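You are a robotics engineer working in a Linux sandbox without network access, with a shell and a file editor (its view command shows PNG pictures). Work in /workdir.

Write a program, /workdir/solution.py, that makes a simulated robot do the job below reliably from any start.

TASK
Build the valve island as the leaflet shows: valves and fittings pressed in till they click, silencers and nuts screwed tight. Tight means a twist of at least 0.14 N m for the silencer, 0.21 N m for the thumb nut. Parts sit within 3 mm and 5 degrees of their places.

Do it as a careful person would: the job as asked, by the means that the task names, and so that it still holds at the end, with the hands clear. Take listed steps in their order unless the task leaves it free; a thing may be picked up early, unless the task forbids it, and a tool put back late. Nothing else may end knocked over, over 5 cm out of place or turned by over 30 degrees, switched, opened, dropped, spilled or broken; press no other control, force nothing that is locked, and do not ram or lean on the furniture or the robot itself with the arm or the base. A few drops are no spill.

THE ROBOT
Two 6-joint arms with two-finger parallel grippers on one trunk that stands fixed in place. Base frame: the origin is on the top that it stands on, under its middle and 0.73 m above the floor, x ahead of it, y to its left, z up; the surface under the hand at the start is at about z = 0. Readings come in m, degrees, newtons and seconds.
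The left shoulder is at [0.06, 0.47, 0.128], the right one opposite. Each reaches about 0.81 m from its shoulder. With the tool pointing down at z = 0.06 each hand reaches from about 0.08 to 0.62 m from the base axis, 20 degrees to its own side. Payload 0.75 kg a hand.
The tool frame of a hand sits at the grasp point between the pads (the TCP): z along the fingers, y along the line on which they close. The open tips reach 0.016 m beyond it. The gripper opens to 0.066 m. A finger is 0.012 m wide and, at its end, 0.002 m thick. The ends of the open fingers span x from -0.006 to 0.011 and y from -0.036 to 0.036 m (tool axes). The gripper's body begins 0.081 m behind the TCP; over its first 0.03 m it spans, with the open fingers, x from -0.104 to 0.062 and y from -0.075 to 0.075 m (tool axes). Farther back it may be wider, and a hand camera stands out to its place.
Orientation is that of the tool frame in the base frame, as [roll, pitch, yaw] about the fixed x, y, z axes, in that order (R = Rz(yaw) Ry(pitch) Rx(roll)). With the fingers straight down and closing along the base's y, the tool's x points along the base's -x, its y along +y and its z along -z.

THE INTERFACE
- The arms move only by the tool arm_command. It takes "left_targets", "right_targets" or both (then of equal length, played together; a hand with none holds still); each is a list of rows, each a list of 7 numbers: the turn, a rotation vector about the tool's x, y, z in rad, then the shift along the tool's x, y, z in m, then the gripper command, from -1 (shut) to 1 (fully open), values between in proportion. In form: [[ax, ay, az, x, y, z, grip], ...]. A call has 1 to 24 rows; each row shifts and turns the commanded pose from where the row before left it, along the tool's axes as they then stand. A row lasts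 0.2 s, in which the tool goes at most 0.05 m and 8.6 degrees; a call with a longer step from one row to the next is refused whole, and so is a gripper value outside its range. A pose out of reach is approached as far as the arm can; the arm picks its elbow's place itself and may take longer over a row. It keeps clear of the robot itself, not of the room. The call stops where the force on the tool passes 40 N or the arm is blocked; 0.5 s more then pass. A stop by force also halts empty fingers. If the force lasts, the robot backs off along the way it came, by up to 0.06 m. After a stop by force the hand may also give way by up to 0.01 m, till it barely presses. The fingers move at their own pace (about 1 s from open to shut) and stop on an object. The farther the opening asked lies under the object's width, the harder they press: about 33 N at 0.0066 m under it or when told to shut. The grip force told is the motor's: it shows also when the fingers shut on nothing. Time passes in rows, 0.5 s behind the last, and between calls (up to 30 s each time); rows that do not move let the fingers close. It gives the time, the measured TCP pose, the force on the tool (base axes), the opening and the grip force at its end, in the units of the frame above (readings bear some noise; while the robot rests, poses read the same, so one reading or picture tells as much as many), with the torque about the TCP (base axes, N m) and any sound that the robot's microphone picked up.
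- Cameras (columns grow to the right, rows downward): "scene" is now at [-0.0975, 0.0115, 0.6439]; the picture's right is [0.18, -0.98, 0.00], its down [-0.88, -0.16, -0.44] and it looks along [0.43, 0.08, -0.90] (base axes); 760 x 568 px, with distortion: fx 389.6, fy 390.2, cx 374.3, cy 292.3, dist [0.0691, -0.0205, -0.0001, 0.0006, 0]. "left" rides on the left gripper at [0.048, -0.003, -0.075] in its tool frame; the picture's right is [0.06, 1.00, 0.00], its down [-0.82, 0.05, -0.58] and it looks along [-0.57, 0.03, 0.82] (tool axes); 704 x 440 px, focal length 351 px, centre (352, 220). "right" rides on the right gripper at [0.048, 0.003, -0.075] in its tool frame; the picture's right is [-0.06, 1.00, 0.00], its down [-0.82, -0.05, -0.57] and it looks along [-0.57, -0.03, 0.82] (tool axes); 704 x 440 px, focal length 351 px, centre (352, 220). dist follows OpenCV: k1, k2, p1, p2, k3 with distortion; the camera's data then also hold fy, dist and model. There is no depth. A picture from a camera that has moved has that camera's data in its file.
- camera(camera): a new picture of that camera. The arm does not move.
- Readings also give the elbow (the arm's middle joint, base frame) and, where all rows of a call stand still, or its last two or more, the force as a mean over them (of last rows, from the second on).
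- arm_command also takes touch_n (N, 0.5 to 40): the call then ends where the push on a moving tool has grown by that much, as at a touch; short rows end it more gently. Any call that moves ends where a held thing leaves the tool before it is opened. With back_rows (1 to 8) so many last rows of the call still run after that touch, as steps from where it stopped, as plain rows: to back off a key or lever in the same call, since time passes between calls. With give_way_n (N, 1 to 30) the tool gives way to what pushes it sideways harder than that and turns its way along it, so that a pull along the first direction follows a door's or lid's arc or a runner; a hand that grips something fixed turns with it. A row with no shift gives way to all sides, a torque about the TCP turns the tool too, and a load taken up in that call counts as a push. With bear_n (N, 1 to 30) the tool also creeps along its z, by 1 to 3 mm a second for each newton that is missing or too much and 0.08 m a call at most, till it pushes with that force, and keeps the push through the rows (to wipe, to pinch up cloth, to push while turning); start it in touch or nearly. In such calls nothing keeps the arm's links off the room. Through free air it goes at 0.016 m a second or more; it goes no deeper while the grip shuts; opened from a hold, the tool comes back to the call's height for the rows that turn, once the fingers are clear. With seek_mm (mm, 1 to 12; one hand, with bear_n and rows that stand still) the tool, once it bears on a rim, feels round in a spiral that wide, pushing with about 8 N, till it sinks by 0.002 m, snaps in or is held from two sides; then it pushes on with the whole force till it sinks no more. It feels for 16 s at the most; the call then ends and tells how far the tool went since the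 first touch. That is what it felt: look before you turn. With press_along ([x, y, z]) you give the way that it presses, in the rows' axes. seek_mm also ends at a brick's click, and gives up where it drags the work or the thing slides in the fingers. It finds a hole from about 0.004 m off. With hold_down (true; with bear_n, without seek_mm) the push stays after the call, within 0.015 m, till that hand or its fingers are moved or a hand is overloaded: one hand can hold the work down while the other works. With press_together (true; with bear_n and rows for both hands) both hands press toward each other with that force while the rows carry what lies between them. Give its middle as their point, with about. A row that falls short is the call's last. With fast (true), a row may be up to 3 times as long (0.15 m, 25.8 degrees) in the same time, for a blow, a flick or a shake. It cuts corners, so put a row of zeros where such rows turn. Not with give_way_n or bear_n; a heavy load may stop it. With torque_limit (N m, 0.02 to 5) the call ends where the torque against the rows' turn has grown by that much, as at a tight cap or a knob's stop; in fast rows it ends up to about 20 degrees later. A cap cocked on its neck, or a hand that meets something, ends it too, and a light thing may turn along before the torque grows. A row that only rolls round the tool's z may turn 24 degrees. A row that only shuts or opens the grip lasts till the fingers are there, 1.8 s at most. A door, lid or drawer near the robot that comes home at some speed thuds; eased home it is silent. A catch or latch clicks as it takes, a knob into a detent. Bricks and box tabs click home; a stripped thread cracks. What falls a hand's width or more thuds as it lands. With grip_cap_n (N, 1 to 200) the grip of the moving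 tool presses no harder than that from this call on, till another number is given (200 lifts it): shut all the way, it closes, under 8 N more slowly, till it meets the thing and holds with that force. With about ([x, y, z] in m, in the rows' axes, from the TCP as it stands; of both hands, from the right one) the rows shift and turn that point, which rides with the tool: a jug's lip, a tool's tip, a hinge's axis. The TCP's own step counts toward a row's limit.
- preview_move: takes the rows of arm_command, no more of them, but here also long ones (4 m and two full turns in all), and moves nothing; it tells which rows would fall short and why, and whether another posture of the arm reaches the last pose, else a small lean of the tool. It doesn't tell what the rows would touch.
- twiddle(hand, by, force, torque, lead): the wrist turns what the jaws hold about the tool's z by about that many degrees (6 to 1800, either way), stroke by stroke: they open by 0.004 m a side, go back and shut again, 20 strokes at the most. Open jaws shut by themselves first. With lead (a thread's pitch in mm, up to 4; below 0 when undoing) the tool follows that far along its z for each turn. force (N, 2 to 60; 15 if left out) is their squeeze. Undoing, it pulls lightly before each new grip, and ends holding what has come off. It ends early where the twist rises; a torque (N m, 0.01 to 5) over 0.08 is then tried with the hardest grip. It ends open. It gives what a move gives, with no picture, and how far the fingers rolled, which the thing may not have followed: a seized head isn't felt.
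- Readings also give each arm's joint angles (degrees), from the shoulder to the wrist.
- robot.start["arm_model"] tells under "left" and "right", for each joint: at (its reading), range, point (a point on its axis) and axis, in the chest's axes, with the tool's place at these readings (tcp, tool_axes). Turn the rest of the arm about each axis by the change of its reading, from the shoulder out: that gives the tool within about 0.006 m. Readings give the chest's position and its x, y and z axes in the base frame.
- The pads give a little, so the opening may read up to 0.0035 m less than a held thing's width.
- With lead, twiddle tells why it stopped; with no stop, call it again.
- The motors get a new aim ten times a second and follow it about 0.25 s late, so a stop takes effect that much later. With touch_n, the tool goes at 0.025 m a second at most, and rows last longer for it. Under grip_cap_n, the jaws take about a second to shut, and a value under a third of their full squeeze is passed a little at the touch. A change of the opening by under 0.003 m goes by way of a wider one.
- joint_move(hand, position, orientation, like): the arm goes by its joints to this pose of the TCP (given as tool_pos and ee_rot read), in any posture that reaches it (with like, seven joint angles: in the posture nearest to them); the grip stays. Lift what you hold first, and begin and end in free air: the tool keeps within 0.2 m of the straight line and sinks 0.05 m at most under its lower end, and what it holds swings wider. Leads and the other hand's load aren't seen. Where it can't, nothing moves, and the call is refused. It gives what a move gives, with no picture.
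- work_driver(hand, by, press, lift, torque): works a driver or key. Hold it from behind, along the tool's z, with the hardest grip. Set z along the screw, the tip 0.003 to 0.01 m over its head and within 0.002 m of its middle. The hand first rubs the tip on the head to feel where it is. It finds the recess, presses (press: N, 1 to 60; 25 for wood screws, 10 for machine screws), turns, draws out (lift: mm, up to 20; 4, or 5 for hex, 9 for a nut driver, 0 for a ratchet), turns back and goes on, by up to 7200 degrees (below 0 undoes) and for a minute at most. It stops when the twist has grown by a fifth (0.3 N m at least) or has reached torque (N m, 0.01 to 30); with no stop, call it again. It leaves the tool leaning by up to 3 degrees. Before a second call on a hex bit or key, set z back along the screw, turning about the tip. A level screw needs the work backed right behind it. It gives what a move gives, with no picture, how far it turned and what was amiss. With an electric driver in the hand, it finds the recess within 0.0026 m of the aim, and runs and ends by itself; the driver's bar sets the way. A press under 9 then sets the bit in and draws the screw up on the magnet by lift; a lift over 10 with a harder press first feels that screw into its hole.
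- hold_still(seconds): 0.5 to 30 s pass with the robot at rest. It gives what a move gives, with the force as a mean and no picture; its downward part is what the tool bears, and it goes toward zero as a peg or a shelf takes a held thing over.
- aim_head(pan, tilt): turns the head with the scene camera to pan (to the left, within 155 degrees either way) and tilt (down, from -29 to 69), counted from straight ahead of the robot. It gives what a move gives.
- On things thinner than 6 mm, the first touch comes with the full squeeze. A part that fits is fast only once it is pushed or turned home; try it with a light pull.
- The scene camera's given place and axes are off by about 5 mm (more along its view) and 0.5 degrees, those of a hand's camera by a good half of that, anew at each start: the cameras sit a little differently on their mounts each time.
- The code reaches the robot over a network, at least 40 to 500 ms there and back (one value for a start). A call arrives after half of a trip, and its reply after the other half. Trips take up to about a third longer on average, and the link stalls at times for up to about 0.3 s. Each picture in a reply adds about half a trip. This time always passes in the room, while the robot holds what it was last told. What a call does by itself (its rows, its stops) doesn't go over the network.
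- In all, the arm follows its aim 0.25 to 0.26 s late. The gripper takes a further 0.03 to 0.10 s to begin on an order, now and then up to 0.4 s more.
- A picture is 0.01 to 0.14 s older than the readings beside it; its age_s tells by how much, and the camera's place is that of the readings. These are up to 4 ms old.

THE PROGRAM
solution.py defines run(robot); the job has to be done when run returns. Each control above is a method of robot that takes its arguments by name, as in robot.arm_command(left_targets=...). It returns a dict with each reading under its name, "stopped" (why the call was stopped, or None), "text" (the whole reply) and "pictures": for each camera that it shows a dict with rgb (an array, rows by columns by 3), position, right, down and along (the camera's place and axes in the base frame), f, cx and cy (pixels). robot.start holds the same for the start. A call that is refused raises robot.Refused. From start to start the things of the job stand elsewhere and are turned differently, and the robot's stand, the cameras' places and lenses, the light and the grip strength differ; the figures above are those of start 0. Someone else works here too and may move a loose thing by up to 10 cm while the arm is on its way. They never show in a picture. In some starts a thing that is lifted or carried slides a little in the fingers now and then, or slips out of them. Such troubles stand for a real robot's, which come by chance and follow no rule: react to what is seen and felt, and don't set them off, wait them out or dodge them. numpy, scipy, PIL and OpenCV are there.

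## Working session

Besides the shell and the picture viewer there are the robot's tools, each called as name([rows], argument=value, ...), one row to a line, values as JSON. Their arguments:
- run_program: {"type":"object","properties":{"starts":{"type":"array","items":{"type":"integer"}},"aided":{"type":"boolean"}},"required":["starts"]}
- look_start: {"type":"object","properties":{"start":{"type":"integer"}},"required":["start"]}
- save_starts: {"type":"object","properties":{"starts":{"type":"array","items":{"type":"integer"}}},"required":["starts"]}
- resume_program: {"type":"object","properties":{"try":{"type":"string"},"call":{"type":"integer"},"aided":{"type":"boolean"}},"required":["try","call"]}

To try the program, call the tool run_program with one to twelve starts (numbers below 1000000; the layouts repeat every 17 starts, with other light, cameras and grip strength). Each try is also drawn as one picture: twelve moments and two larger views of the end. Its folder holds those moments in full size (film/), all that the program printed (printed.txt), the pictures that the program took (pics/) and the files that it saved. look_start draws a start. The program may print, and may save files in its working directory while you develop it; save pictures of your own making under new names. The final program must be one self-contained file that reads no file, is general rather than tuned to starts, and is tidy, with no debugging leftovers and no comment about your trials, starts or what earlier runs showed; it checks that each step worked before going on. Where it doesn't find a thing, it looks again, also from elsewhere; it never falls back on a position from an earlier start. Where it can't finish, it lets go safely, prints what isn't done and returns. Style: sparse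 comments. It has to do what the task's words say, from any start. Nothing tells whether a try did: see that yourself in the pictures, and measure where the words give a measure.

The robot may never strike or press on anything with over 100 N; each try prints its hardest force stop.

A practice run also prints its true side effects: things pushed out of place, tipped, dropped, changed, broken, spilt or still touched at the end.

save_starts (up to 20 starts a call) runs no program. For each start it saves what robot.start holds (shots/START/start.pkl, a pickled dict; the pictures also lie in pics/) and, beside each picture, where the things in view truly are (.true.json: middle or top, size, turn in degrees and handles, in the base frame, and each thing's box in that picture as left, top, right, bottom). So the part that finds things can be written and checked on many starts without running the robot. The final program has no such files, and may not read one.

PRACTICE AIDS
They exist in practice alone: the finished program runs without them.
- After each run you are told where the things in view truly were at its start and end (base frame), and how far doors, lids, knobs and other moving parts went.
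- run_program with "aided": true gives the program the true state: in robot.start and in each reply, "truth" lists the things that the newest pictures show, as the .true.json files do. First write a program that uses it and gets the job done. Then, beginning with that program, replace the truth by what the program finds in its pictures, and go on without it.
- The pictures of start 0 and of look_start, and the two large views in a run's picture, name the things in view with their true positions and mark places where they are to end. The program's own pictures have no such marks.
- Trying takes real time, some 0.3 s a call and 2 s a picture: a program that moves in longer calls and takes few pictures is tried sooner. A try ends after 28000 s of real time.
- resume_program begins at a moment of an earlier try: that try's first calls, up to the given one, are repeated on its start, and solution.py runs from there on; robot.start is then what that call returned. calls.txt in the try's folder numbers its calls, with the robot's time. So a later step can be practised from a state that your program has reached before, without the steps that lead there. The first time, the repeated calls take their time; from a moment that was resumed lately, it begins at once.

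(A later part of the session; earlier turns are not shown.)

```bash
cd /workdir; ls -la; ls src dev; wc -l src/*.py; cat build.sh; cat src/05_dbg.py src/10_vision.py src/20_parts.py
```

```text
total 96
drwxr-xr-x 10 agent agent  4096 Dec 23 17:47 .
drwxr-xr-x 22 root  root   4096 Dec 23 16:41 ..
drwxr-xr-x  2 agent agent  4096 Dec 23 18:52 __pycache__
-rwxr-xr-x  1 agent agent   143 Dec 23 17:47 build.sh
drwxr-xr-x  2 agent agent  4096 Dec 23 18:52 dev
drwxr-xr-x  2 agent agent  4096 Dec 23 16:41 pics
drwxr-xr-x 35 agent agent  4096 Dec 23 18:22 runs
drwxr-xr-x 19 agent agent  4096 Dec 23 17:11 shots
-rw-r--r--  1 agent agent 50635 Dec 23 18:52 solution.py
drwxr-xr-x  2 agent agent  4096 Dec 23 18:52 src
drwxr-xr-x  3 agent agent  4096 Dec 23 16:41 start0
drwxr-xr-x  2 agent agent  4096 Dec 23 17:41 v
dev:
armk.py
base.py
c1.py
core.py
data.py
e1.py
exp.py
f1.py
k1.py
k2.py
k3.py
kin.py
lay.py
m1.py
m2.py
m3.py
m4.py
models.py
mont.py
p1.py
p2.py
p3.py
p4.py
s1.py
s2.py
s3.py
s4.py
s5.py
s6.py
s7.py
s8.py
s9.py
shapefit.py
sheet.py
show.py
sweep.pkl
t1.py
vision.py

src:
05_dbg.py
10_vision.py
20_parts.py
30_chain.py
35_arm.py
40_world.py
45_survey.py
50_room.py
55_plan.py
    2 src/05_dbg.py
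  267 src/10_vision.py
   51 src/20_parts.py
   62 src/30_chain.py
  227 src/35_arm.py
   87 src/40_world.py
  149 src/45_survey.py
   55 src/50_room.py
  167 src/55_plan.py
 1067 total
#!/bin/bash
cd /workdir; cat src/*.py > dev/core.py; cat dev/core.py "$@" > solution.py; python -m py_compile solution.py && wc -l solution.py
DEBUG = []  # dbg
def log(*a): print(*a)  # dbg
from functools import lru_cache

import cv2
import numpy as np
from scipy.spatial import ConvexHull
from scipy.spatial.transform import Rotation as Rot

MM = 0.001


def rigid(R=None, p=(0, 0, 0)):
    T = np.eye(4)
    if R is not None:
        T[:3, :3] = R
    T[:3, 3] = p
    return T


def turn(axis, degrees):
    return Rot.from_euler(axis, degrees, degrees=True).as_matrix()


def inv(T):
    return rigid(T[:3, :3].T, -T[:3, :3].T @ T[:3, 3])


def apply(T, pts):
    return np.asarray(pts, float) @ T[:3, :3].T + T[:3, 3]


def rotvec(R):
    return Rot.from_matrix(R).as_rotvec()


def twist(x):
    return rigid(Rot.from_rotvec(x[:3]).as_matrix(), x[3:])


def untwist(T):
    return np.r_[rotvec(T[:3, :3]), T[:3, 3]]


def unit(v):
    return v / np.maximum(np.linalg.norm(v, axis=-1, keepdims=True), 1e-12)


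class View:
    def __init__(self, pic):
        self.rgb = np.ascontiguousarray(pic['rgb'])
        self.h, self.w = self.rgb.shape[:2]
        self.f = np.array([pic['f'], pic.get('fy', pic['f'])])
        self.c = np.array([pic['cx'], pic['cy']]) - 0.5
        if pic.get('dist') is not None:
            K = np.array([[self.f[0], 0, self.c[0]], [0, self.f[1], self.c[1]], [0, 0, 1]])
            uv = cv2.initUndistortRectifyMap(K, np.array(pic['dist'], float), None, K, (self.w, self.h), cv2.CV_32FC2)[0]
            self.rgb = self.sample(uv, self.rgb)
        axes = np.column_stack([pic['right'], pic['down'], pic['along']])
        self.read = rigid(Rot.from_matrix(axes).as_matrix(), pic['position'])
        self.img = cv2.GaussianBlur(self.rgb.astype(np.float32), (0, 0), 0.7)

    def project(self, pts):
        return pts[..., :2] / np.maximum(pts[..., 2:], 1e-3) * self.f + self.c

    def ray(self, uv):
        xy = (np.asarray(uv, float) - self.c) / self.f
        return np.concatenate([xy, np.ones_like(xy[..., :1])], -1)

    def ground(self, eye, uv, z=0.0):
        ray = self.ray(uv) @ eye[:3, :3].T
        return eye[:3, 3] + ray * (z - eye[2, 3]) / np.minimum(ray[..., 2:], -0.05)

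    def sample(self, uv, img=None):
        uv = uv.astype(np.float32)
        return cv2.remap(self.img if img is None else img, uv[..., 0], uv[..., 1], cv2.INTER_LINEAR, borderMode=cv2.BORDER_REPLICATE)


def block(x0, x1, y0, y1, z0, z1):
    return np.array([(x, y, z) for x in (x0, x1) for y in (y0, y1) for z in (z0, z1)]) * MM


def lathe(profile, x=0, y=0, sides=36):
    a = np.arange(sides) * 2 * np.pi / sides
    return np.vstack([np.c_[x + r * np.cos(a), y + r * np.sin(a), np.full(sides, z)] for r, z in profile]) * MM


class Shape:
    """Convex solids (colour, vertices) and holes (x, y, z, radius) that open upward."""

    def __init__(self, solids, holes=(), step=1.2 * MM):
        self.colours = [c for c, _ in solids] + ['hole']
        self.corners = [v for _, v in solids]
        self.holes = holes
        self.points = np.vstack(self.corners)
        self.planes = []
        rows = []
        for k, verts in enumerate(self.corners):
            hull = ConvexHull(verts)
            self.planes.append(np.unique(hull.equations.round(7), axis=0))
            for i, tri in enumerate(hull.simplices):
                for m, j in enumerate(hull.neighbors[i]):
                    n1, n2 = hull.equations[i, :3], hull.equations[j, :3]
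                    if j < i or n1 @ n2 > 0.9999:
                        continue
                    a, b = verts[np.delete(tri, m)]
                    length = np.linalg.norm(b - a)
                    n = max(1, round(length / step))
                    for s in (np.arange(n) + 0.5) / n:
                        rows.append(np.r_[a + s * (b - a), (b - a) / length, n1, n2, k, min(1, length / step)])
        for x, y, z, r in holes:
            for a in np.arange(20) * np.pi / 10:
                p = np.array([x + r * np.cos(a), y + r * np.sin(a), z]) * MM
                rows.append(np.r_[p, -np.sin(a), np.cos(a), 0, 0, 0, 1, -np.cos(a), -np.sin(a), 0, len(solids), 1])
        rows = np.array(rows)
        self.p, self.t, self.n1, self.n2 = (rows[:, i:i + 3] for i in (0, 3, 6, 9))
        self.solid, self.weight = rows[:, 12].astype(int), rows[:, 13]
        self.crease = (self.n1 * self.n2).sum(1) < 0.6

    def hides(self, eye, pts, margin=-0.15 * MM):
        hidden = np.zeros(len(pts), bool)
        for planes in self.planes:
            a = planes[:, :3] @ eye + planes[:, 3] - margin
            b = pts @ planes[:, :3].T + planes[:, 3] - margin
            s = a / np.where(np.abs(a - b) < 1e-12, 1e-12, a - b)
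            enter = np.where((a > 0) & (b <= 0), s, 0).max(1)
            leave = np.where((a <= 0) & (b > 0), s, 1).min(1)
            hidden |= (enter < leave) & ~((a > 0) & (b > 0)).any(1)
        return hidden

    def edges(self, T):
        eye = inv(T)[:3, 3]
        ray = unit(eye - self.p)
        f1, f2 = (ray * self.n1).sum(1) > 0, (ray * self.n2).sum(1) > 0
        hole = self.solid == len(self.corners)
        idx = np.flatnonzero(np.where(hole, f1, (f1 != f2) | (f1 & self.crease)))
        idx = idx[~self.hides(eye, self.p[idx])]
        return idx, (f1 != f2)[idx] | hole[idx]

    def draw(self, view, T, canvas, values=None, origin=(0, 0)):
        clouds = [apply(T, v) for v in self.corners]
        for k in np.argsort([-np.linalg.norm(c.mean(0)) for c in clouds]):
            if clouds[k][:, 2].min() > 0.005:
                uv = np.clip(view.project(clouds[k]) - origin, -4000, 4000)
                poly = cv2.convexHull(np.round(uv * 8).astype(np.int32))
                cv2.fillConvexPoly(canvas, poly, 1 if values is None else int(values[k]), shift=3)
        return canvas


def outline(view, shape, T, blocked=None):
    idx, rim = shape.edges(T)
    cam = apply(T, shape.p[idx])
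    uv = view.project(cam)
    along = view.project(apply(T, shape.p[idx] + 1e-4 * shape.t[idx])) - uv
    size = np.linalg.norm(along, axis=1) / 1e-4 * cam[:, 2] / view.f[0]
    normal = unit(along[:, ::-1] * [1, -1])
    hole = shape.solid[idx] == len(shape.corners)
    outward = np.where(hole[:, None], -shape.n2[idx], shape.n1[idx] + shape.n2[idx])
    side = view.project(apply(T, shape.p[idx] + 1e-4 * outward)) - uv
    normal *= np.where((side * normal).sum(1) < 0, -1, 1)[:, None]
    ok = (cam[:, 2] > 0.02) & (uv > 3).all(1) & (uv < [view.w - 4, view.h - 4]).all(1)
    if blocked is not None:
        ij = np.clip(np.round(uv).astype(int), 0, [view.w - 1, view.h - 1])
        ok &= blocked[ij[:, 1], ij[:, 0]] == 0
    weight = shape.weight[idx] * np.minimum(size, 1) * np.where(rim, 1, 0.5)
    return idx[ok], uv[ok], normal[ok], weight[ok]


def candidates(view, shape, idx, uv, normal, reach, blocked):
    s = np.arange(-reach - 3, reach + 3.01, 0.5)
    pts = uv[:, None] + s[None, :, None] * normal[:, None]
    tangent = normal[:, None, ::-1] * [1, -1]
    prof = sum(view.sample(pts + k * tangent) for k in (-1, 0, 1)) / 3
    diff = prof[:, 2:] - prof[:, :-2]
    g = np.linalg.norm(diff, axis=2) / np.sqrt(3)
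    hole = shape.solid[idx] == len(shape.corners)
    g[hole] = np.maximum(diff[hole].mean(2), 0)
    mid, lo, hi = g[:, 1:-1], g[:, :-2], g[:, 2:]
    peak = (mid > lo) & (mid >= hi)
    offset = s[2:-2] + 0.25 * (lo - hi) / np.minimum(lo - 2 * mid + hi, -1e-6) * peak
    strength = peak * mid ** 2 / (mid ** 2 + 7.0 ** 2)
    if blocked is not None:
        strength *= view.sample(pts[:, 2:-2], blocked) == 0
    return offset, strength


def fit(view, shape, T, prior, blocked=None, reach=(8, 4, 2)):
    """Refines T (shape in camera). prior: (pose, 6x6 information in the shape's axes)."""
    T0, info = prior
    H = info
    for r in reach:
        idx, uv, normal, weight = outline(view, shape, T, blocked)
        if len(idx) < 12:
            return T, 0.0, info
        offset, strength = candidates(view, shape, idx, uv, normal, r, blocked)
        p = shape.p[idx]
        for sigma in np.geomspace(r / 2, max(r / 5, 0.5), 4):
            cam = apply(T, p)
            now = ((view.project(cam) - uv) * normal).sum(1)
            like = strength * np.exp(-0.5 * ((offset - now[:, None]) / sigma) ** 2)
            total = like.sum(1)
            error = (like * offset).sum(1) / np.maximum(total, 1e-9) - now
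            w = weight * total / (total + 0.15) / (sigma + 1) ** 2
            nf = normal * view.f / cam[:, 2:]
            d = np.c_[nf, -(nf * cam[:, :2]).sum(1) / cam[:, 2]] @ T[:3, :3]
            J = np.c_[np.cross(p, d), d]
            H = J.T @ (J * w[:, None]) + info
            T = T @ twist(np.linalg.solve(H, J.T @ (w * error) - info @ untwist(inv(T0) @ T)))
    near = strength * np.exp(-0.5 * ((offset - now[:, None]) / 0.9) ** 2)
    return T, float(near.max(1) @ weight / weight.sum()), H


def shifted(view, T, uv_from, uv_to, spin=0.0, scale=1.0):
    a, b = unit(view.ray(uv_from)), unit(view.ray(uv_to))
    R = Rot.from_rotvec(np.cross(a, b)).as_matrix() @ Rot.from_rotvec(a * np.radians(spin)).as_matrix()
    T = rigid(R) @ T
    T[:3, 3] += b * np.linalg.norm(T[:3, 3]) * (scale - 1)
    return T


def edge_maps(view, blocked):
    """How clearly an edge runs in each of eight directions, at half size."""
    gx, gy = (cv2.Sobel(view.img, cv2.CV_32F, *d) / 8 for d in ((1, 0), (0, 1)))
    xx, xy, yy = (gx * gx).mean(2), (gx * gy).mean(2), (gy * gy).mean(2)
    maps = []
    for a in np.arange(8, dtype=np.float32) * np.float32(np.pi / 8):
        g2 = xx * np.cos(a) ** 2 + xy * np.sin(2 * a) + yy * np.sin(a) ** 2
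        m = g2 / (4 * (xx + yy) - 3 * g2 + 36)
        if blocked is not None:
            m[blocked > 0] = 0.2
        maps.append(cv2.resize(cv2.GaussianBlur(m, (0, 0), 1.5), None, fx=0.5, fy=0.5, interpolation=cv2.INTER_AREA))
    return np.array(maps)


def slide(view, shape, poses, radius, blocked):
    """Slides each pose's outline over the picture; gives (pose, middle, shift) where it meets most edges, best first."""
    n = int(radius / 2)
    maps = np.pad(edge_maps(view, blocked), ((0, 0), (n + 1, n + 1), (n + 1, n + 1)), constant_values=0.12)
    found = []
    for T in poses:
        idx, uv, normal, weight = outline(view, shape, T)
        if len(idx) < 12:
            continue
        pick = slice(None, None, max(1, len(idx) // 400))
        bins = np.round(np.arctan2(normal[:, 1], normal[:, 0]) * 8 / np.pi).astype(int) % 8
        score = np.zeros((2 * n + 1, 2 * n + 1), np.float32)
        for (u, v), b, w in zip(np.round(uv[pick] / 2 - 0.25).astype(int) + 1, bins[pick], weight[pick]):
            score += w * maps[b, v:v + 2 * n + 1, u:u + 2 * n + 1]
        score /= max(weight[pick].sum(), 1e-6)
        for v, u in np.argwhere((score == cv2.dilate(score, np.ones((7, 7)))) & (score > 0.8 * score.max())):
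            found.append((score[v, u], T, uv.mean(0), 2.0 * np.array([u - n, v - n])))
    return [f[1:] for f in sorted(found, key=lambda f: -f[0])]


def search(view, shape, T, radius, blocked=None, spins=(0,), scales=(1,), keep=3):
    uv = outline(view, shape, T)[1]
    if len(uv) < 12:
        return []
    poses = [shifted(view, T, uv.mean(0), uv.mean(0), spin, scale) for spin in spins for scale in scales]
    return [shifted(view, T1, mid, mid + shift) for T1, mid, shift in slide(view, shape, poses, radius, blocked)[:keep]]


def masked(view, eye, solids):
    mask = np.zeros((view.h, view.w), np.uint8)
    for solid in solids:
        cam = apply(inv(eye), solid)
        if cam[:, 2].max() > 0.01:
            cv2.fillConvexPoly(mask, cv2.convexHull(np.clip(view.project(cam), -4000, 4000).astype(np.int32)), 1)
    return mask


def slab(x, y, z0, z1):
    return np.vstack([lathe([(4, z0), (4, z1)], i * (x - 4), j * (y - 4), 12) for i in (-1, 1) for j in (-1, 1)])


def valve(colour):
    return Shape([(colour, block(-10.8, 10.8, -30, 30, 11, 36.8)), ('black', block(-10.7, 10.7, -30, -8.6, 36.8, 58.8)),
                  ('brass', lathe([(4.7, 0), (4.7, 11)], 0, -14.3, 16)), ('brass', lathe([(3, 0), (3, 11)], 0, 15.7, 16))])


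def fingers(gap):
    tip = [(8.73, 0, 16), (-3.25, 0, 16), (6.73, 1.65, 16), (-3.25, 1.65, 16)]
    root = [(-16.2, 3.6, -20), (13.9, 17.8, -20), (13.9, 3.6, -20), (-16.2, 17.8, -20)]
    return [(np.array(tip + root) * MM + [0, gap / 2, 0]) * [1, side, 1] for side in (-1, 1)]


STATIONS = {'kick': -48, 'lift': -16, 'belt': 16, 'tape': 48}
SHAPES = {
    'manifold': Shape([('metal', slab(132, 50, 4.5, 24))]
                      + [('metal', lathe([(7.9, 24), (7.9, 49.8)], x, 30, 20)) for x in (-88, 88)]
                      + [('metal', lathe([(3.8, 49.8), (3.8, 75), (2.8, 76)], x, 30, 16)) for x in (-88, 88)],
                      [(x, y, 24, r) for x in STATIONS.values() for y, r in ((30, 4.3), (0, 5.8), (-36, 5.8))]
                      + [(x, -26, 24, 5.9) for x in (-112, 112)], 3 * MM),
    'kick': valve('blue'), 'lift': valve('green'), 'belt': valve('yellow'), 'tape': valve('red'),
    'fitting': Shape([('brass', lathe([(4.8, 0), (4.8, 11)])), ('metal', lathe([(7.5, 11), (7.5, 25.7), (6.3, 27.2)])),
                      ('blue', lathe([(6.6, 27.2), (6.6, 31)]))], [(0, 0, 31, 2.8)]),
    'silencer': Shape([('brass', lathe([(4.3, 0), (4.3, 9.3)])), ('black', lathe([(12.8, 9.3), (12.8, 19.7)])),
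                       ('bronze', lathe([(12, 19.7), (12, 45), (9, 51)]))]),
    'rail': Shape([('navy', slab(100, 11, 0, 5.4)), ('navy', block(-44.7, 44.7, -5.6, 5.6, 5.4, 29.5))],
                  [(x, 0, 5.4, 4.8) for x in (-88, 88)], 2 * MM),
    'nut': Shape([('brass', lathe([(8.7, 0), (8.7, 15)])), ('black', lathe([(13.8, 15), (13.8, 27)]))], [(0, 0, 27, 4.5)]),
    'long rack': Shape([('black', slab(100, 38, 0, 20))], step=3 * MM),
    'wide rack': Shape([('black', slab(88, 44, 0, 20))], step=3 * MM),
}
LEAN = np.radians(28)
ROUND = ('fitting', 'silencer', 'nut')
# The ways a part can lie, upright first: turns about its x and y.
RESTS = {'fitting': [(0, 0), (0, 90), (0, 180)], 'silencer': [(0, 0), (0, 92), (0, 180)], 'nut': [(0, 0), (0, 71), (0, 90), (0, 180)],
         'rail': [(0, 0), (103, 0), (180, 0)], 'long rack': [(0, 0)], 'wide rack': [(0, 0)],
         **dict.fromkeys(STATIONS, [(0, 0), (0, 90), (0, -90), (90, 0), (-90, 0), (-150, 0)])}


def resting(kind, rest, yaw, xy=(0, 0)):
    R = turn('xyz', [*rest, yaw])
    return rigid(R, [*xy, -(SHAPES[kind].points @ R[2]).min()])


# The leaflet's steps: each part with its seat on the manifold (mm).
STEPS = ([(name, (x, 14.2, 13)) for name, x in STATIONS.items()] + [('fitting', (x, -36, 13)) for x in STATIONS.values()]
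         + [('silencer', (x, -26, 15)) for x in (-112, 112)] + [('rail', (0, 30, 50))] + [('nut', (x, 30, 55.5)) for x in (-88, 88)])
```

```bash
cd /workdir; cat src/30_chain.py src/35_arm.py
```

```text
class Chain:
    """Waist, shoulder, elbow and a ball wrist; the left arm's rolls count the other way."""
    USED = [0, 1, 3, 4, 5, 6]

    def __init__(self, model, chest):
        pt = np.array(model['point'])[self.USED]
        self.sign = np.array([1, 0, 0, 1, 0, 1]) * (np.sign(model['axis'][0][2]) - 1) + 1
        self.base = pt[1] + chest
        self.upper, self.fore = np.linalg.norm(pt[2] - pt[1]), np.linalg.norm(pt[4] - pt[2])
        self.hand = np.linalg.norm(np.array(model['tcp']) - pt[4])
        q = self.angles(model['at'])
        up = pt[2] - pt[1]
        self.bend = np.arctan2(up[0] * np.cos(q[0]) + up[1] * np.sin(q[0]), up[2]) - q[1]

    def angles(self, reading):
        return np.radians(np.array(reading)[self.USED]) * self.sign

    def frames(self, q):
        def rz(a):
            return np.array([[np.cos(a), -np.sin(a), 0], [np.sin(a), np.cos(a), 0], [0, 0, 1]])

        def ry(a):
            return np.array([[np.cos(a), 0, np.sin(a)], [0, 1, 0], [-np.sin(a), 0, np.cos(a)]])

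        R1 = rz(q[0])
        elbow = self.base + R1 @ ry(q[1] + self.bend)[:, 2] * self.upper
        R3 = R1 @ ry(q[1] + q[2])
        wrist = elbow + R3[:, 2] * self.fore
        R4 = R3 @ rz(q[3])
        R = R4 @ ry(q[4]) @ rz(q[5])
        axes = np.array([R1[:, 2], R1[:, 1], R1[:, 1], R3[:, 2], R4[:, 1], R[:, 2]])
        return rigid(R, wrist + R[:, 2] * self.hand), np.array([self.base] * 2 + [elbow] + [wrist] * 3), axes

    def forward(self, q):
        return self.frames(q)[0]

    def jacobian(self, q):
        T, points, axes = self.frames(q)
        return np.vstack([axes.T, np.cross(axes, T[:3, 3] - points).T])

    def inverse(self, T):
        w = T[:3, 3] - T[:3, 2] * self.hand - self.base
        d = np.linalg.norm(w)
        c = (d * d - self.upper ** 2 - self.fore ** 2) / (2 * self.upper * self.fore)
        if abs(c) > 1:
            return None
        knee = np.arccos(c)
        lean = np.arctan2(np.hypot(w[0], w[1]), w[2]) - np.arctan2(self.fore * np.sin(knee), self.upper + self.fore * c)
        q = np.array([np.arctan2(w[1], w[0]), lean - self.bend, knee + self.bend, 0, 0, 0])
        R = self.forward(q)[:3, :3].T @ T[:3, :3]
        q[3:] = np.arctan2(R[1, 2], R[0, 2]), np.arccos(np.clip(R[2, 2], -1, 1)), np.arctan2(R[2, 1], -R[2, 0])
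        return q

    def refine(self, T, q):
        for _ in range(3):
            now = self.forward(q)
            miss = np.r_[rotvec(T[:3, :3] @ now[:3, :3].T), T[:3, 3] - now[:3, 3]]
            J = self.jacobian(q) * np.array([0.2] * 3 + [1] * 3)[:, None]
            q = q + np.linalg.solve(J.T @ J + 1e-6 * np.eye(6), J.T @ (miss * ([0.2] * 3 + [1] * 3)))
        return q


class Setback(Exception):
    """A step didn't work out: look again and plan anew."""


def about(pivot, R):
    return rigid(R, pivot - R @ pivot)


def pointing(p, yaw=0.0, pitch=0.0):
    """Tool pose with the fingers down; a positive pitch lowers the camera's side."""
    return rigid(turn('z', yaw) @ turn('y', 180 - pitch), p)


def moved(T, d):
    return rigid(T[:3, :3], T[:3, 3] + d)


def raised(T, dz):
    return moved(T, [0, 0, dz])


def between(A, B, s):
    spin = rotvec(A[:3, :3].T @ B[:3, :3])
    return rigid(A[:3, :3] @ Rot.from_rotvec(spin * s).as_matrix(), A[:3, 3] + (B - A)[:3, 3] * s)


def eased(n):
    s = np.arange(1, n + 1) / n
    return (s + s * s * (3 - 2 * s)) / 2


class Arm:
    """Works in true poses: what the motors read, corrected by a learnt offset and sag of each joint."""
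    STICK = np.radians([0.27, 0.55, 0.5, 0.13, 0.15, 0.22])
    STIFF = np.array([43, 265, 227, 10.4, 37, 10.4])
    DOUBT = np.radians([2] * 6 + [1.5, 2, 3])
    LOW, HIGH = np.array([-125, -95, 40, -150, 22, -165]), np.array([125, 67, 149, 150, 120, 165])

    def __init__(self, robot, side):
        self.robot, self.side = robot, side
        self.chain = Chain(robot.start['arm_model'][side], np.array(robot.start['chest position']))
        self.error = np.zeros(9)
        self.grip = 1.0
        self.heard = ''
        self.note(robot.start)
        self.aim = self.q.copy()
        self.mount = inv(self.chain.forward(self.q)) @ View(robot.start['pictures'][side]).read
        self.lens = self.mount

    def note(self, reply):
        self.reply = reply
        R = Rot.from_euler('xyz', reply[self.side + '_ee_rot'], degrees=True).as_matrix()
        self.q = self.chain.refine(rigid(R, reply[self.side + '_tool_pos']), self.chain.angles(reply[self.side + '_joint angles']))
        self.gap = reply[self.side + '_finger_gap']
        self.force = np.array(reply[self.side + '_wrist_force'])  # dbg
        self.heard += reply['text'].lower()
        return reply

    def slack(self, q, error=None):
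        e = self.error if error is None else error
        T, points, axes = self.chain.frames(q)
        load = (np.cross(T[:3, 3] - points, [0, 0, -1]) * axes).sum(1)
        return e[:6] + load * np.array([0, e[6], e[7], e[8], e[8], 0])

    def pose(self, error=None):
        return self.chain.forward(self.q + self.slack(self.q, error))

    def eye(self, error=None):
        return self.pose(error) @ self.lens

    def solve(self, T):
        q = self.chain.inverse(T)
        return None if q is None else q - self.slack(q - self.error[:6])

    def margin(self, T):
        """How many degrees the joints have to spare at this pose."""
        q = self.solve(T)
        return -99 if q is None else min((np.degrees(q) - self.LOW).min(), (self.HIGH - np.degrees(q)).min())

    def leaned(self, T, pivot):
        """The pose, leant about the pivot as far as it takes to reach it."""
        out = T[:3, 3] - self.chain.base
        axis = unit(np.cross(out, [0, 0, 1])) * np.sign(np.hypot(*out[:2]) - 0.35)
        for angle in np.radians(np.arange(0, 50, 1.5)):
            leant = about(pivot, Rot.from_rotvec(axis * angle).as_matrix()) @ T
            q = self.solve(leant)
            if q is not None and self.LOW[2] - 2 < np.degrees(q[2]) < self.HIGH[2] + 1:
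                return leant
        raise Setback('a pose is out of reach')

    def play(self, aims, **options):
        rows, last = [], self.aim
        for q in aims:
            step = untwist(inv(self.chain.forward(last)) @ self.chain.forward(q))
            most = 0.41 if np.array_equal(q[:5], last[:5]) else 0.14
            n = int(max(np.linalg.norm(step[:3]) / most, np.linalg.norm(step[3:]) / 0.047)) + 1
            poses = [self.chain.forward(p) for p in np.linspace(last, q, n + 1)]
            rows += [[*untwist(inv(a) @ b), self.grip] for a, b in zip(poses, poses[1:])]
            last = q
        for part in np.array_split(rows, (len(rows) + 23) // 24):
            self.note(self.robot.arm_command(**{self.side + '_targets': part.tolist()}, **options))
            if self.reply['stopped']:
                log('STOP', self.reply['stopped'])  # dbg
                self.aim = self.q.copy()
                return False
        self.aim = np.array(last)
        return True

    def track(self, path, **options):
        """Follows joint angles, each aim led by the joint's friction."""
        lead, last, aims = self.aim - self.q, self.q, []
        driven = np.zeros(6, bool)
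        for q in path:
            going = np.abs(q - last) > 3e-4
            lead = np.where(going, np.sign(q - last) * self.STICK, lead)
            last = np.where(going, q, last)
            driven |= going
            aims.append(last + lead)
        done = self.play(aims, **options)
        if done:
            self.aim = self.q + np.where(driven, lead, np.clip(self.aim - self.q, -self.STICK, self.STICK))
        return done

    def nudge(self, T, gain=0.7):
        miss = self.joints([T])[0] - self.q
        going = np.abs(miss) > np.radians([0.035, 0.06, 0.06, 0.07, 0.07, 0.15])
        lead = np.where(going, np.sign(miss) * self.STICK, self.aim - self.q)
        start = self.q + np.where(going, 0.6 * lead + 0.4 * (self.aim - self.q), lead)
        end = self.q + lead + gain * miss * going
        if self.play([start + s * (end - start) for s in np.linspace(0, 1, 5)]):
            self.aim = self.q + np.clip(self.aim - self.q, -1.1 * self.STICK, 1.1 * self.STICK)

    def settle(self, T, within=0.5 * MM, tries=6):
        for _ in range(tries):
            now = self.pose()
            miss, spin = T[:3, 3] - now[:3, 3], np.linalg.norm(rotvec(now[:3, :3].T @ T[:3, :3]))
            if np.linalg.norm(miss[:2]) < within and abs(miss[2]) < 3 * within and spin < 16 * within:
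                return True
            self.nudge(T)
        return False

    def follow(self, path, step=0.028, **options):
        path = np.vstack([self.q, path])
        poses = [self.chain.forward(q) for q in path]
        moves = np.array([untwist(inv(a) @ b) for a, b in zip(poses, poses[1:])])
        rows = np.r_[0, np.cumsum(np.maximum(np.linalg.norm(moves[:, :3], axis=1) / 0.1, np.linalg.norm(moves[:, 3:], axis=1) / step) + 1e-9)]
        at = eased(int(rows[-1]) + 3) * rows[-1]
        return self.track(np.array([np.interp(at, rows, joint) for joint in path.T]).T, **options)

    def joints(self, poses):
        path = [self.solve(T) for T in poses]
        if any(q is None for q in path):
            raise Setback('a pose is out of reach')
        path = np.unwrap(np.vstack([self.q, path]), axis=0)[1:]
        if (np.abs(path) > np.radians(174.5)).any():
            raise Setback('the wrist is at its stop')
        return path

    def through(self, poses, step=0.02):
        if not self.follow(self.joints(poses), step):
            raise Setback('the arm was stopped: ' + self.reply['stopped'])

    def line(self, T, step=0.02):
        self.through([between(self.pose(), T, s) for s in np.linspace(0.2, 1, 5)], step)

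    def relax(self):
        self.play([self.aim + s * (self.q - self.aim) for s in (0.4, 0.8, 1)])

    def twist(self):
        """The torque against turning clockwise, the wrist's friction included."""
        return -np.array(self.reply[self.side + '_torque']) @ self.chain.forward(self.q)[:3, 2]

    def push(self, force, rows=6, sway=0.0):
        """Leans on what the hand touches with this force, however the joints give."""
        J = self.chain.jacobian(self.q)[3:]
        torque = J.T @ force
        end = self.q + torque / self.STIFF + self.STICK * np.tanh(torque / 0.3)
        aims = list(self.aim + eased(rows)[:, None] * (end - self.aim))
        if sway:
            aims += [end + J.T @ (sway * np.sin(np.pi * s) * np.array([np.cos(13 * s), np.sin(13 * s), 0])) / self.STIFF for s in np.linspace(0, 1, 18)]
        return self.play(aims)

    def jaws(self, gap, **options):
        self.grip = np.clip(gap / 0.033 - 1, -1, 1)
        self.play([self.aim], **options)

    def look(self):
        view = View(self.robot.camera(camera=self.side)['pictures'][self.side])
        self.q = self.chain.refine(view.read @ inv(self.mount), self.q)
        return view

    def shade(self, view):
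        g = self.gap / 2 / MM
        knuckles = [block(-24, 15, s * (g + 7), s * (g + 75), -55, -25) for s in (-1, 1)]
        blades = [np.vstack([f, 1.6 * f[4:] - 0.6 * f[[1, 2, 0, 3]]]) for f in fingers(self.gap)]
        return cv2.dilate(masked(view, self.lens, knuckles + blades), np.ones((7, 7)))

    def find_fingers(self, view):
        """The fingertips in the picture tell where the camera sits on the hand."""
        shape = Shape([('black', f) for f in fingers(self.gap)])
        shape.weight *= (shape.p[:, 2] > -18 * MM) * np.where(shape.p[:, 2] > 15.9 * MM, 4, 1)
        shape.crease[:] = False
        T0 = inv(self.mount)
        prior = T0, np.diag([1 / 0.004 ** 2] * 3 + [1 / 0.004 ** 2] * 3)
        starts = search(view, shape, T0, 50, scales=(0.93, 0.965, 1, 1.035, 1.07), keep=5)
        T, score, _ = max((fit(view, shape, T, prior) for T in starts), key=lambda found: found[1])
        if score > 0.5:
            self.lens = inv(T)
        return score


class Head:
    DOUBT = np.array([0.01] * 3 + [0.005, 0.005, 0.008])

    def __init__(self, robot):
        self.robot, self.error = robot, np.zeros(6)
        robot.aim_head(pan=0, tilt=62)

    def look(self):
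        view = View(self.robot.camera(camera='scene')['pictures']['scene'])
        self.read = view.read
        return view

    def eye(self, error=None):
        return self.read @ twist(self.error if error is None else error)
```

```bash
cd /workdir; cat src/40_world.py src/45_survey.py src/50_room.py
```

```text
class Thing:
    def __init__(self, kind, T):
        self.kind, self.T, self.shape = kind, T, SHAPES[kind]
        self.slot = None

    def solids(self):
        return [apply(self.T, v) for v in self.shape.corners]


def slid(T, d):
    return rigid(turn('z', np.degrees(d[2])) @ T[:3, :3], T[:3, 3] + [d[0], d[1], 0])


def joined(parts):
    solids = [(c, apply(T, v)) for shape, T in parts for c, v in zip(shape.colours, shape.corners)]
    holes = [(*(apply(T, np.array(h[:3]) * MM) / MM), h[3]) for shape, T in parts for h in shape.holes]
    return Shape(solids, holes, 2 * MM)


class Tracker:
    """One Kalman filter over the cameras' errors and the places of things on the table."""
    FLOOR = np.diag([0.004] * 3 + [0.6 * MM] * 3) ** 2

    def __init__(self):
        self.P = np.zeros((0, 0))
        self.members = []

    def add(self, member, doubt):
        if member not in self.members:
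            member.slot = len(self.P) + np.arange(len(doubt))
            self.P = np.pad(self.P, (0, len(doubt)))
            self.members.append(member)
        self.P[member.slot, :] = self.P[:, member.slot] = 0
        self.loosen(member, doubt)

    def loosen(self, member, doubt):
        self.P[member.slot, member.slot] += np.square(doubt)

    def expect(self, camera, thing, d):
        return inv(camera.eye(camera.error + d[:-3])) @ slid(thing.T, d[-3:])

    def slope(self, camera, thing, d):
        T = self.expect(camera, thing, d)
        return T, np.array([untwist(inv(T) @ self.expect(camera, thing, d + e)) for e in 1e-4 * np.eye(len(d))]).T / 1e-4

    def prior(self, camera, thing):
        idx = np.r_[camera.slot, thing.slot]
        T, J = self.slope(camera, thing, np.zeros(len(idx)))
        return T, np.linalg.inv(J @ self.P[np.ix_(idx, idx)] @ J.T + self.FLOOR)

    def update(self, camera, thing, T, H):
        idx = np.r_[camera.slot, thing.slot]
        gained = H - self.prior(camera, thing)[1]
        step = np.zeros(len(self.P))
        for _ in range(3):
            now, J = self.slope(camera, thing, step[idx])
            PJ = self.P[:, idx] @ J.T
            info = np.linalg.inv(J @ PJ[idx] + self.FLOOR)
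            step = PJ @ info @ (untwist(inv(now) @ T) + J @ step[idx])
        self.P = self.P - PJ @ (info - info @ np.linalg.inv(info + gained) @ info) @ PJ.T
        self.P = (self.P + self.P.T) / 2
        for member in self.members:
            if isinstance(member, Thing):
                member.T = slid(member.T, step[member.slot])
            else:
                member.error = member.error + step[member.slot]


def locate(view, shape, prior, blocked):
    """The best fit within what the prior allows: pose, score and information."""
    T0, info = prior
    spread = np.sqrt(np.linalg.eigvalsh(np.linalg.inv(info)[3:, 3:])[-1])
    distance = np.linalg.norm(apply(T0, shape.points.mean(0)))
    radius = np.clip(3 * spread / distance * view.f[0], 8, 130)
    spin = np.degrees(np.sqrt(np.linalg.inv(info)[2, 2])) if np.ptp(shape.points[:, :2], axis=0).max() > 0.04 else 0
    spins = np.arange(-min(spin // 1.2, 4), min(spin // 1.2, 4) + 1) * 2.5
    scales = (0.92, 0.96, 1, 1.04, 1.08) if radius > 40 else (1,)
    best = T0, 0.0, info
    for T in [T0] + search(view, shape, T0, radius, blocked, spins, scales, 5 if radius > 20 else 2):
        T, score, H = fit(view, shape, T, prior, blocked, (6, 3, 2))
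        miss = untwist(inv(T0) @ T)
        score -= 0.004 * miss @ info @ miss
        if score > best[1]:
            best = T, score, H
    return best


class Overhead(View):
    """A picture turned as if its camera looked straight down on the table."""
    PIXEL, FAR, SIDE = 1.6 * MM, 0.66, 0.45

    def __init__(self, view, eye):
        self.eye = rigid(np.array([[0., -1, 0], [-1, 0, 0], [0, 0, -1]]), eye[:3, 3])
        self.h, self.w = 440, 560
        self.f = np.full(2, eye[2, 3] / self.PIXEL)
        self.c = np.array([self.SIDE - eye[1, 3], self.FAR - eye[0, 3]]) / self.PIXEL
        rays = self.ray(pixels(self)) @ self.eye[:3, :3].T @ eye[:3, :3]
        self.img = view.sample(np.clip(view.project(rays), -9, 2000))


def pixels(view):
    return np.stack(np.meshgrid(np.arange(view.w), np.arange(view.h)), -1)


def ramp(x, a, b):
    return np.clip((x - a) / (b - a), 0, 1)


def in_axes(R, doubt):
    """Information in a thing's axes from doubts about turn and shift in other axes."""
    A = np.kron(np.eye(2), R)
    return A.T @ np.diag(1 / np.square(doubt)) @ A


def refit(view, eye, shape, W, blocked=None, reach=(3, 2)):
    """Fits a thing that stays on its support."""
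    T = inv(eye) @ W
    T, score, _ = fit(view, shape, T, (T, in_axes(W[:3, :3], [1e-3, 1e-3, 0.1, 0.005, 0.005, 1e-4])), blocked, reach)
    return eye @ T, score


def find_manifold(view, eye, shape, near, radius):
    top = Overhead(view, eye)
    poses = [inv(top.eye) @ rigid(turn('z', yaw), [*near, 0]) for yaw in range(0, 360, 3)]
    found = []
    for T, _, shift in slide(top, shape, poses, radius / top.PIXEL, None)[:16]:
        W = moved(top.eye @ T, -0.96 * top.PIXEL * np.array([shift[1], shift[0], 0]))
        found += [refit(view, eye, shape, W @ rigid(turn('z', half)), None, (4, 2)) for half in (0, 180)]
    return max(found, key=lambda f: f[1])


def find_leaflet(view, eye):
    """The sheet leans back and bears four by two dark drawings; gives the middle of its lower edge."""
    def sheet(across, up):
        return np.array([(v * np.sin(LEAN), u, v * np.cos(LEAN)) for u in across for v in up]) * MM

    grey = cv2.GaussianBlur(np.log(view.img.mean(2) + 5), (0, 0), 2)
    columns, rows = [-154, -52, 50, 152], (68, 196)
    dark = sheet(columns, rows)
    light = [sheet(np.add(columns, du), np.add(rows, dv)) for du, dv in ((0, -45), (5, 42), (50, -20), (-50, -20))]
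    grid = np.stack(np.meshgrid(np.arange(0.38, 0.7, 0.005), np.arange(-0.4, 0.4, 0.005), [0]), -1).reshape(-1, 1, 3)
    best = None, 0.1
    for yaw in range(-30, 31, 3):
        d, *l = (view.sample(view.project(apply(inv(eye), grid + p @ turn('z', yaw).T)), grey) for p in [dark] + light)
        score = np.minimum(np.min(l, 0) - d, 0.7).mean(1)
        if score.max() > best[1]:
            best = rigid(turn('z', yaw), grid[score.argmax(), 0]), score.max()
    return best


class Scan:
    """Finds loose things in one picture by matching drawings of them with its colours."""
    TINTS = {'blue': 0, 'navy': 0, 'green': 1, 'red': 2, 'yellow': 3, 'bronze': 3, 'brass': 3, 'black': 4}

    def __init__(self, view, eye, blocked):
        self.view, self.eye, self.blocked = view, eye, blocked
        x, y, _ = view.ground(eye, pixels(view)).transpose(2, 0, 1)
        self.table = (x > -0.1) & (x < 0.66) & (np.abs(y) < 0.62) & (np.hypot(x, y) < 0.76) & (blocked == 0)
        white = np.percentile(view.img[self.table], 60, 0) if self.table.any() else 255
        hue, colour, light = cv2.split(cv2.cvtColor(np.float32(view.img / white), cv2.COLOR_RGB2HSV))
        vivid = ramp(colour, 0.15, 0.4) * ramp(light, 0.12, 0.22)
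        self.maps = [vivid * ramp(np.abs((hue - h + 180) % 360 - 180), w + 8, w) for h, w in ((222, 20), (137, 25), (2, 14), (42, 14))]
        self.maps.append(ramp(light, 0.66, 0.5) * (1 - vivid))
        self.free = [np.float32(blocked == 0) for _ in self.maps]

    def paint(self, shape, W, size, origin=(0, 0)):
        tints = [self.TINTS.get(c, 8) + 1 for c in shape.colours]
        canvas = shape.draw(self.view, inv(self.eye) @ W, np.zeros(size, np.uint8), tints, origin)
        return {t - 1: np.uint8(canvas == t) for t in set(tints) - {9}}

    def hide(self, shape, W):
        for tint, mask in self.paint(shape, W, self.table.shape).items():
            self.free[tint] *= 1 - cv2.dilate(mask, np.ones((5, 5)))

    def match(self, shape, W, main, reach):
        """The share of overlap between drawing and colours at the best shift, and the pose there."""
        uv = self.view.project(apply(inv(self.eye) @ W, shape.points))
        low, high = np.floor(uv.min(0)).astype(int) - 5, np.ceil(uv.max(0)).astype(int) + 6
        if (high - low).max() > 900:
            return 0.0, W
        size, middle = tuple(high - low + 2 * reach), tuple((low + high - 1) / 2)
        both, either = 0, 1e-3
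        for tint, mask in self.paint(shape, W, (high - low)[::-1], low).items():
            free = cv2.getRectSubPix(self.free[tint], size, middle)
            seen = cv2.getRectSubPix(self.maps[tint], size, middle) * free
            around = cv2.dilate(mask, np.ones((9, 9))) if tint == main else mask
            hit, near, shown = (cv2.matchTemplate(a, np.float32(b), cv2.TM_CCORR) for a, b in ((seen, mask), (seen, around), (free, mask)))
            both = both + 2 * hit
            either = either + near + 0.6 * shown + 0.4 * mask.sum()
        _, score, _, at = cv2.minMaxLoc(both / either)
        a, b = self.view.ground(self.eye, [middle, np.add(middle, at) - reach], apply(W, shape.points)[:, 2].mean())
        return score, moved(W, b - a)

    def guesses(self, kind, count, floor):
        shape = SHAPES[kind]
        k = {'fitting': 2, 'silencer': 2, 'nut': 1, 'rail': 1}.get(kind, 0)
        main, body = self.TINTS[shape.colours[k]], shape.corners[k]
        width = np.sort(np.ptp(body, axis=0))[1] * self.view.f[0] / self.eye[2, 3] / 1.2
        blobs = self.maps[main] * self.free[main]
        blobs = (cv2.GaussianBlur(blobs, (0, 0), width / 3) - 0.7 * cv2.blur(blobs, (int(4 * width),) * 2)) * self.table
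        peaks = np.argwhere((blobs > 0.08) & (blobs == cv2.dilate(blobs, np.ones((int(1.5 * width),) * 2))))
        long = np.ptp(shape.points[:, 0]) > 0.1
        for v, u in sorted(peaks, key=lambda p: -blobs[tuple(p)])[:count + 3]:
            found = []
            for rest in RESTS[kind]:
                yaws = [0] if kind in ROUND and rest[1] % 180 == 0 else range(0, 360 if rest[0] == 103 else 180, 5) if long else range(0, 360, 15)
                tried = []
                for yaw in yaws:
                    W = resting(kind, rest, yaw)
                    centre = apply(W, body.mean(0))
                    z = centre[2] + floor(self.view.ground(self.eye, (u, v), centre[2] + 0.022))
                    W = moved(W, self.view.ground(self.eye, (u, v), z) - centre)
                    tried.append(self.match(shape, W, main, int(width * (0.6 if kind in ROUND else 1.3))))
                for overlap, W in sorted(tried, key=lambda t: -t[0])[:2]:
                    if overlap > 0.35:
                        W, edges = refit(self.view, self.eye, shape, W, self.blocked)
                        found.append((max(overlap, self.match(shape, W, main, 1)[0]) + 0.4 * edges - 0.08 * (rest != (0, 0)), kind, W, main))
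                if any(f[0] > 1.05 for f in found):
                    break
            if found:
                yield max(found, key=lambda f: f[0])

    def find(self, wanted, floor):
        """Large things first, so that their colours aren't taken for small ones."""
        things = []
        for group in (('long rack', 'wide rack'), ('rail',), ('silencer', *STATIONS), ('nut',), ('fitting',)):
            guesses = [g for kind in group if kind in wanted for g in self.guesses(kind, wanted.count(kind), floor)]
            for worth, kind, W, main in sorted(guesses, key=lambda g: -g[0]):
                overlap = self.match(SHAPES[kind], W, main, 1)[0]
                DEBUG.append((kind, W, worth, overlap))  # dbg
                if sum(t.kind == kind for t in things) < wanted.count(kind) and min(overlap + 0.3, worth) > (0.7 if kind == 'fitting' else 0.87):
                    things.append(Thing(kind, W))
                    self.hide(SHAPES[kind], W)
        return things


def fixtures(arms, leaflet):
    """Solids that are no part of the job: the mast, the arms' feet and the leaflet."""
    solids = [lathe([(52, 0), (52, 15)]), block(-36, 36, -36, 36, 0, 70)]
    solids += [lathe([(23, z - 50), (23, z)], -0.33 * (z - 70)) for z in range(100, 451, 50)]
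    for arm in arms:
        x, y = arm.chain.base[:2] / MM
        solids += [lathe([(112, 0), (112, 22)], x, y), lathe([(72, 0), (72, 165)], x, y), block(x - 210, x, y - 65, y + 65, 0, 70)]
    sheet = [apply(leaflet, block(z * np.tan(LEAN) - 8, 195, -215, 215, 0, z + 15)) for z in range(0, 260, 15)]
    return solids, sheet


@lru_cache
def hand(gap):
    """Points on the hand in its own frame, and the room that each should be given."""
    pts = []
    for h in (0, 5, 11, 18, 26, 35, 45, 56, 68, 82):
        for x in np.linspace(max(-5 - 0.33 * h, -30), min(10 + 0.12 * h, 18), 3 + h // 25):
            pts += [(x, side * min(gap / 2 + y, 75), 16 - h) for y in np.linspace(0.1 * h, 2 + 0.45 * h, 2 + h // 25) for side in (-1, 1)]
    pts += [(x, y, -81) for x in range(-40, 30, 23) for y in range(-75, 76, 25)]
    pts += [(x, y, z) for x, z in ((48, -70), (62, -81), (62, -110), (-70, -85), (-104, -92), (-130, -120), (-130, -155)) for y in (-32, 0, 32)]
    pts += [(x, y, z) for x, y in ((-45, -45), (-45, 45), (45, -45), (45, 45), (0, -75), (0, 75)) for z in (-115, -160, -210)]
    pts = np.array(pts) * MM
    return pts, 0.03 * (16 * MM - pts[:, 2])


class Room:
    """What stands on the table, as upright boxes and cylinders."""

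    def __init__(self, solids):
        rows = []
        for v in solids:
            (x, y), (w, h), angle = cv2.minAreaRect(np.float32(v[:, :2]))
            r = min(w, h) / 2 if len(v) > 30 and abs(w - h) < 0.3 * MM else 0
            rows.append((x, y, np.cos(np.radians(angle)), np.sin(np.radians(angle)), w / 2 - r, h / 2 - r, r, v[:, 2].max()))
        self.rows = np.array(rows)

    def distances(self, pts):
        x, y, _, _, w, h, r, top = self.rows.T
        middle, size = pts[:, :2].mean(0), np.hypot(*np.ptp(pts[:, :2], axis=0))
        near = (np.hypot(x - middle[0], y - middle[1]) < size + np.hypot(w, h) + r + 0.06) & (top > pts[:, 2].min() - 0.06)
        x, y, c, s, w, h, r, top = self.rows[near].T
        dx, dy, up = pts[:, :1] - x, pts[:, 1:2] - y, pts[:, 2:] - top
        flat = corner(np.abs(dx * c + dy * s) - w, np.abs(dy * c - dx * s) - h) - r
        return corner(flat, up).min(1, initial=0.06)

    def clearance(self, T, gap):
        pts, pad = hand(round(gap / MM))
        pts = apply(T, pts)
        return (np.minimum(self.distances(pts), pts[:, 2] + 3 * MM) - pad).min()


def corner(a, b):
    return np.hypot(np.maximum(a, 0), np.maximum(b, 0)) + np.minimum(np.maximum(a, b), 0)
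```

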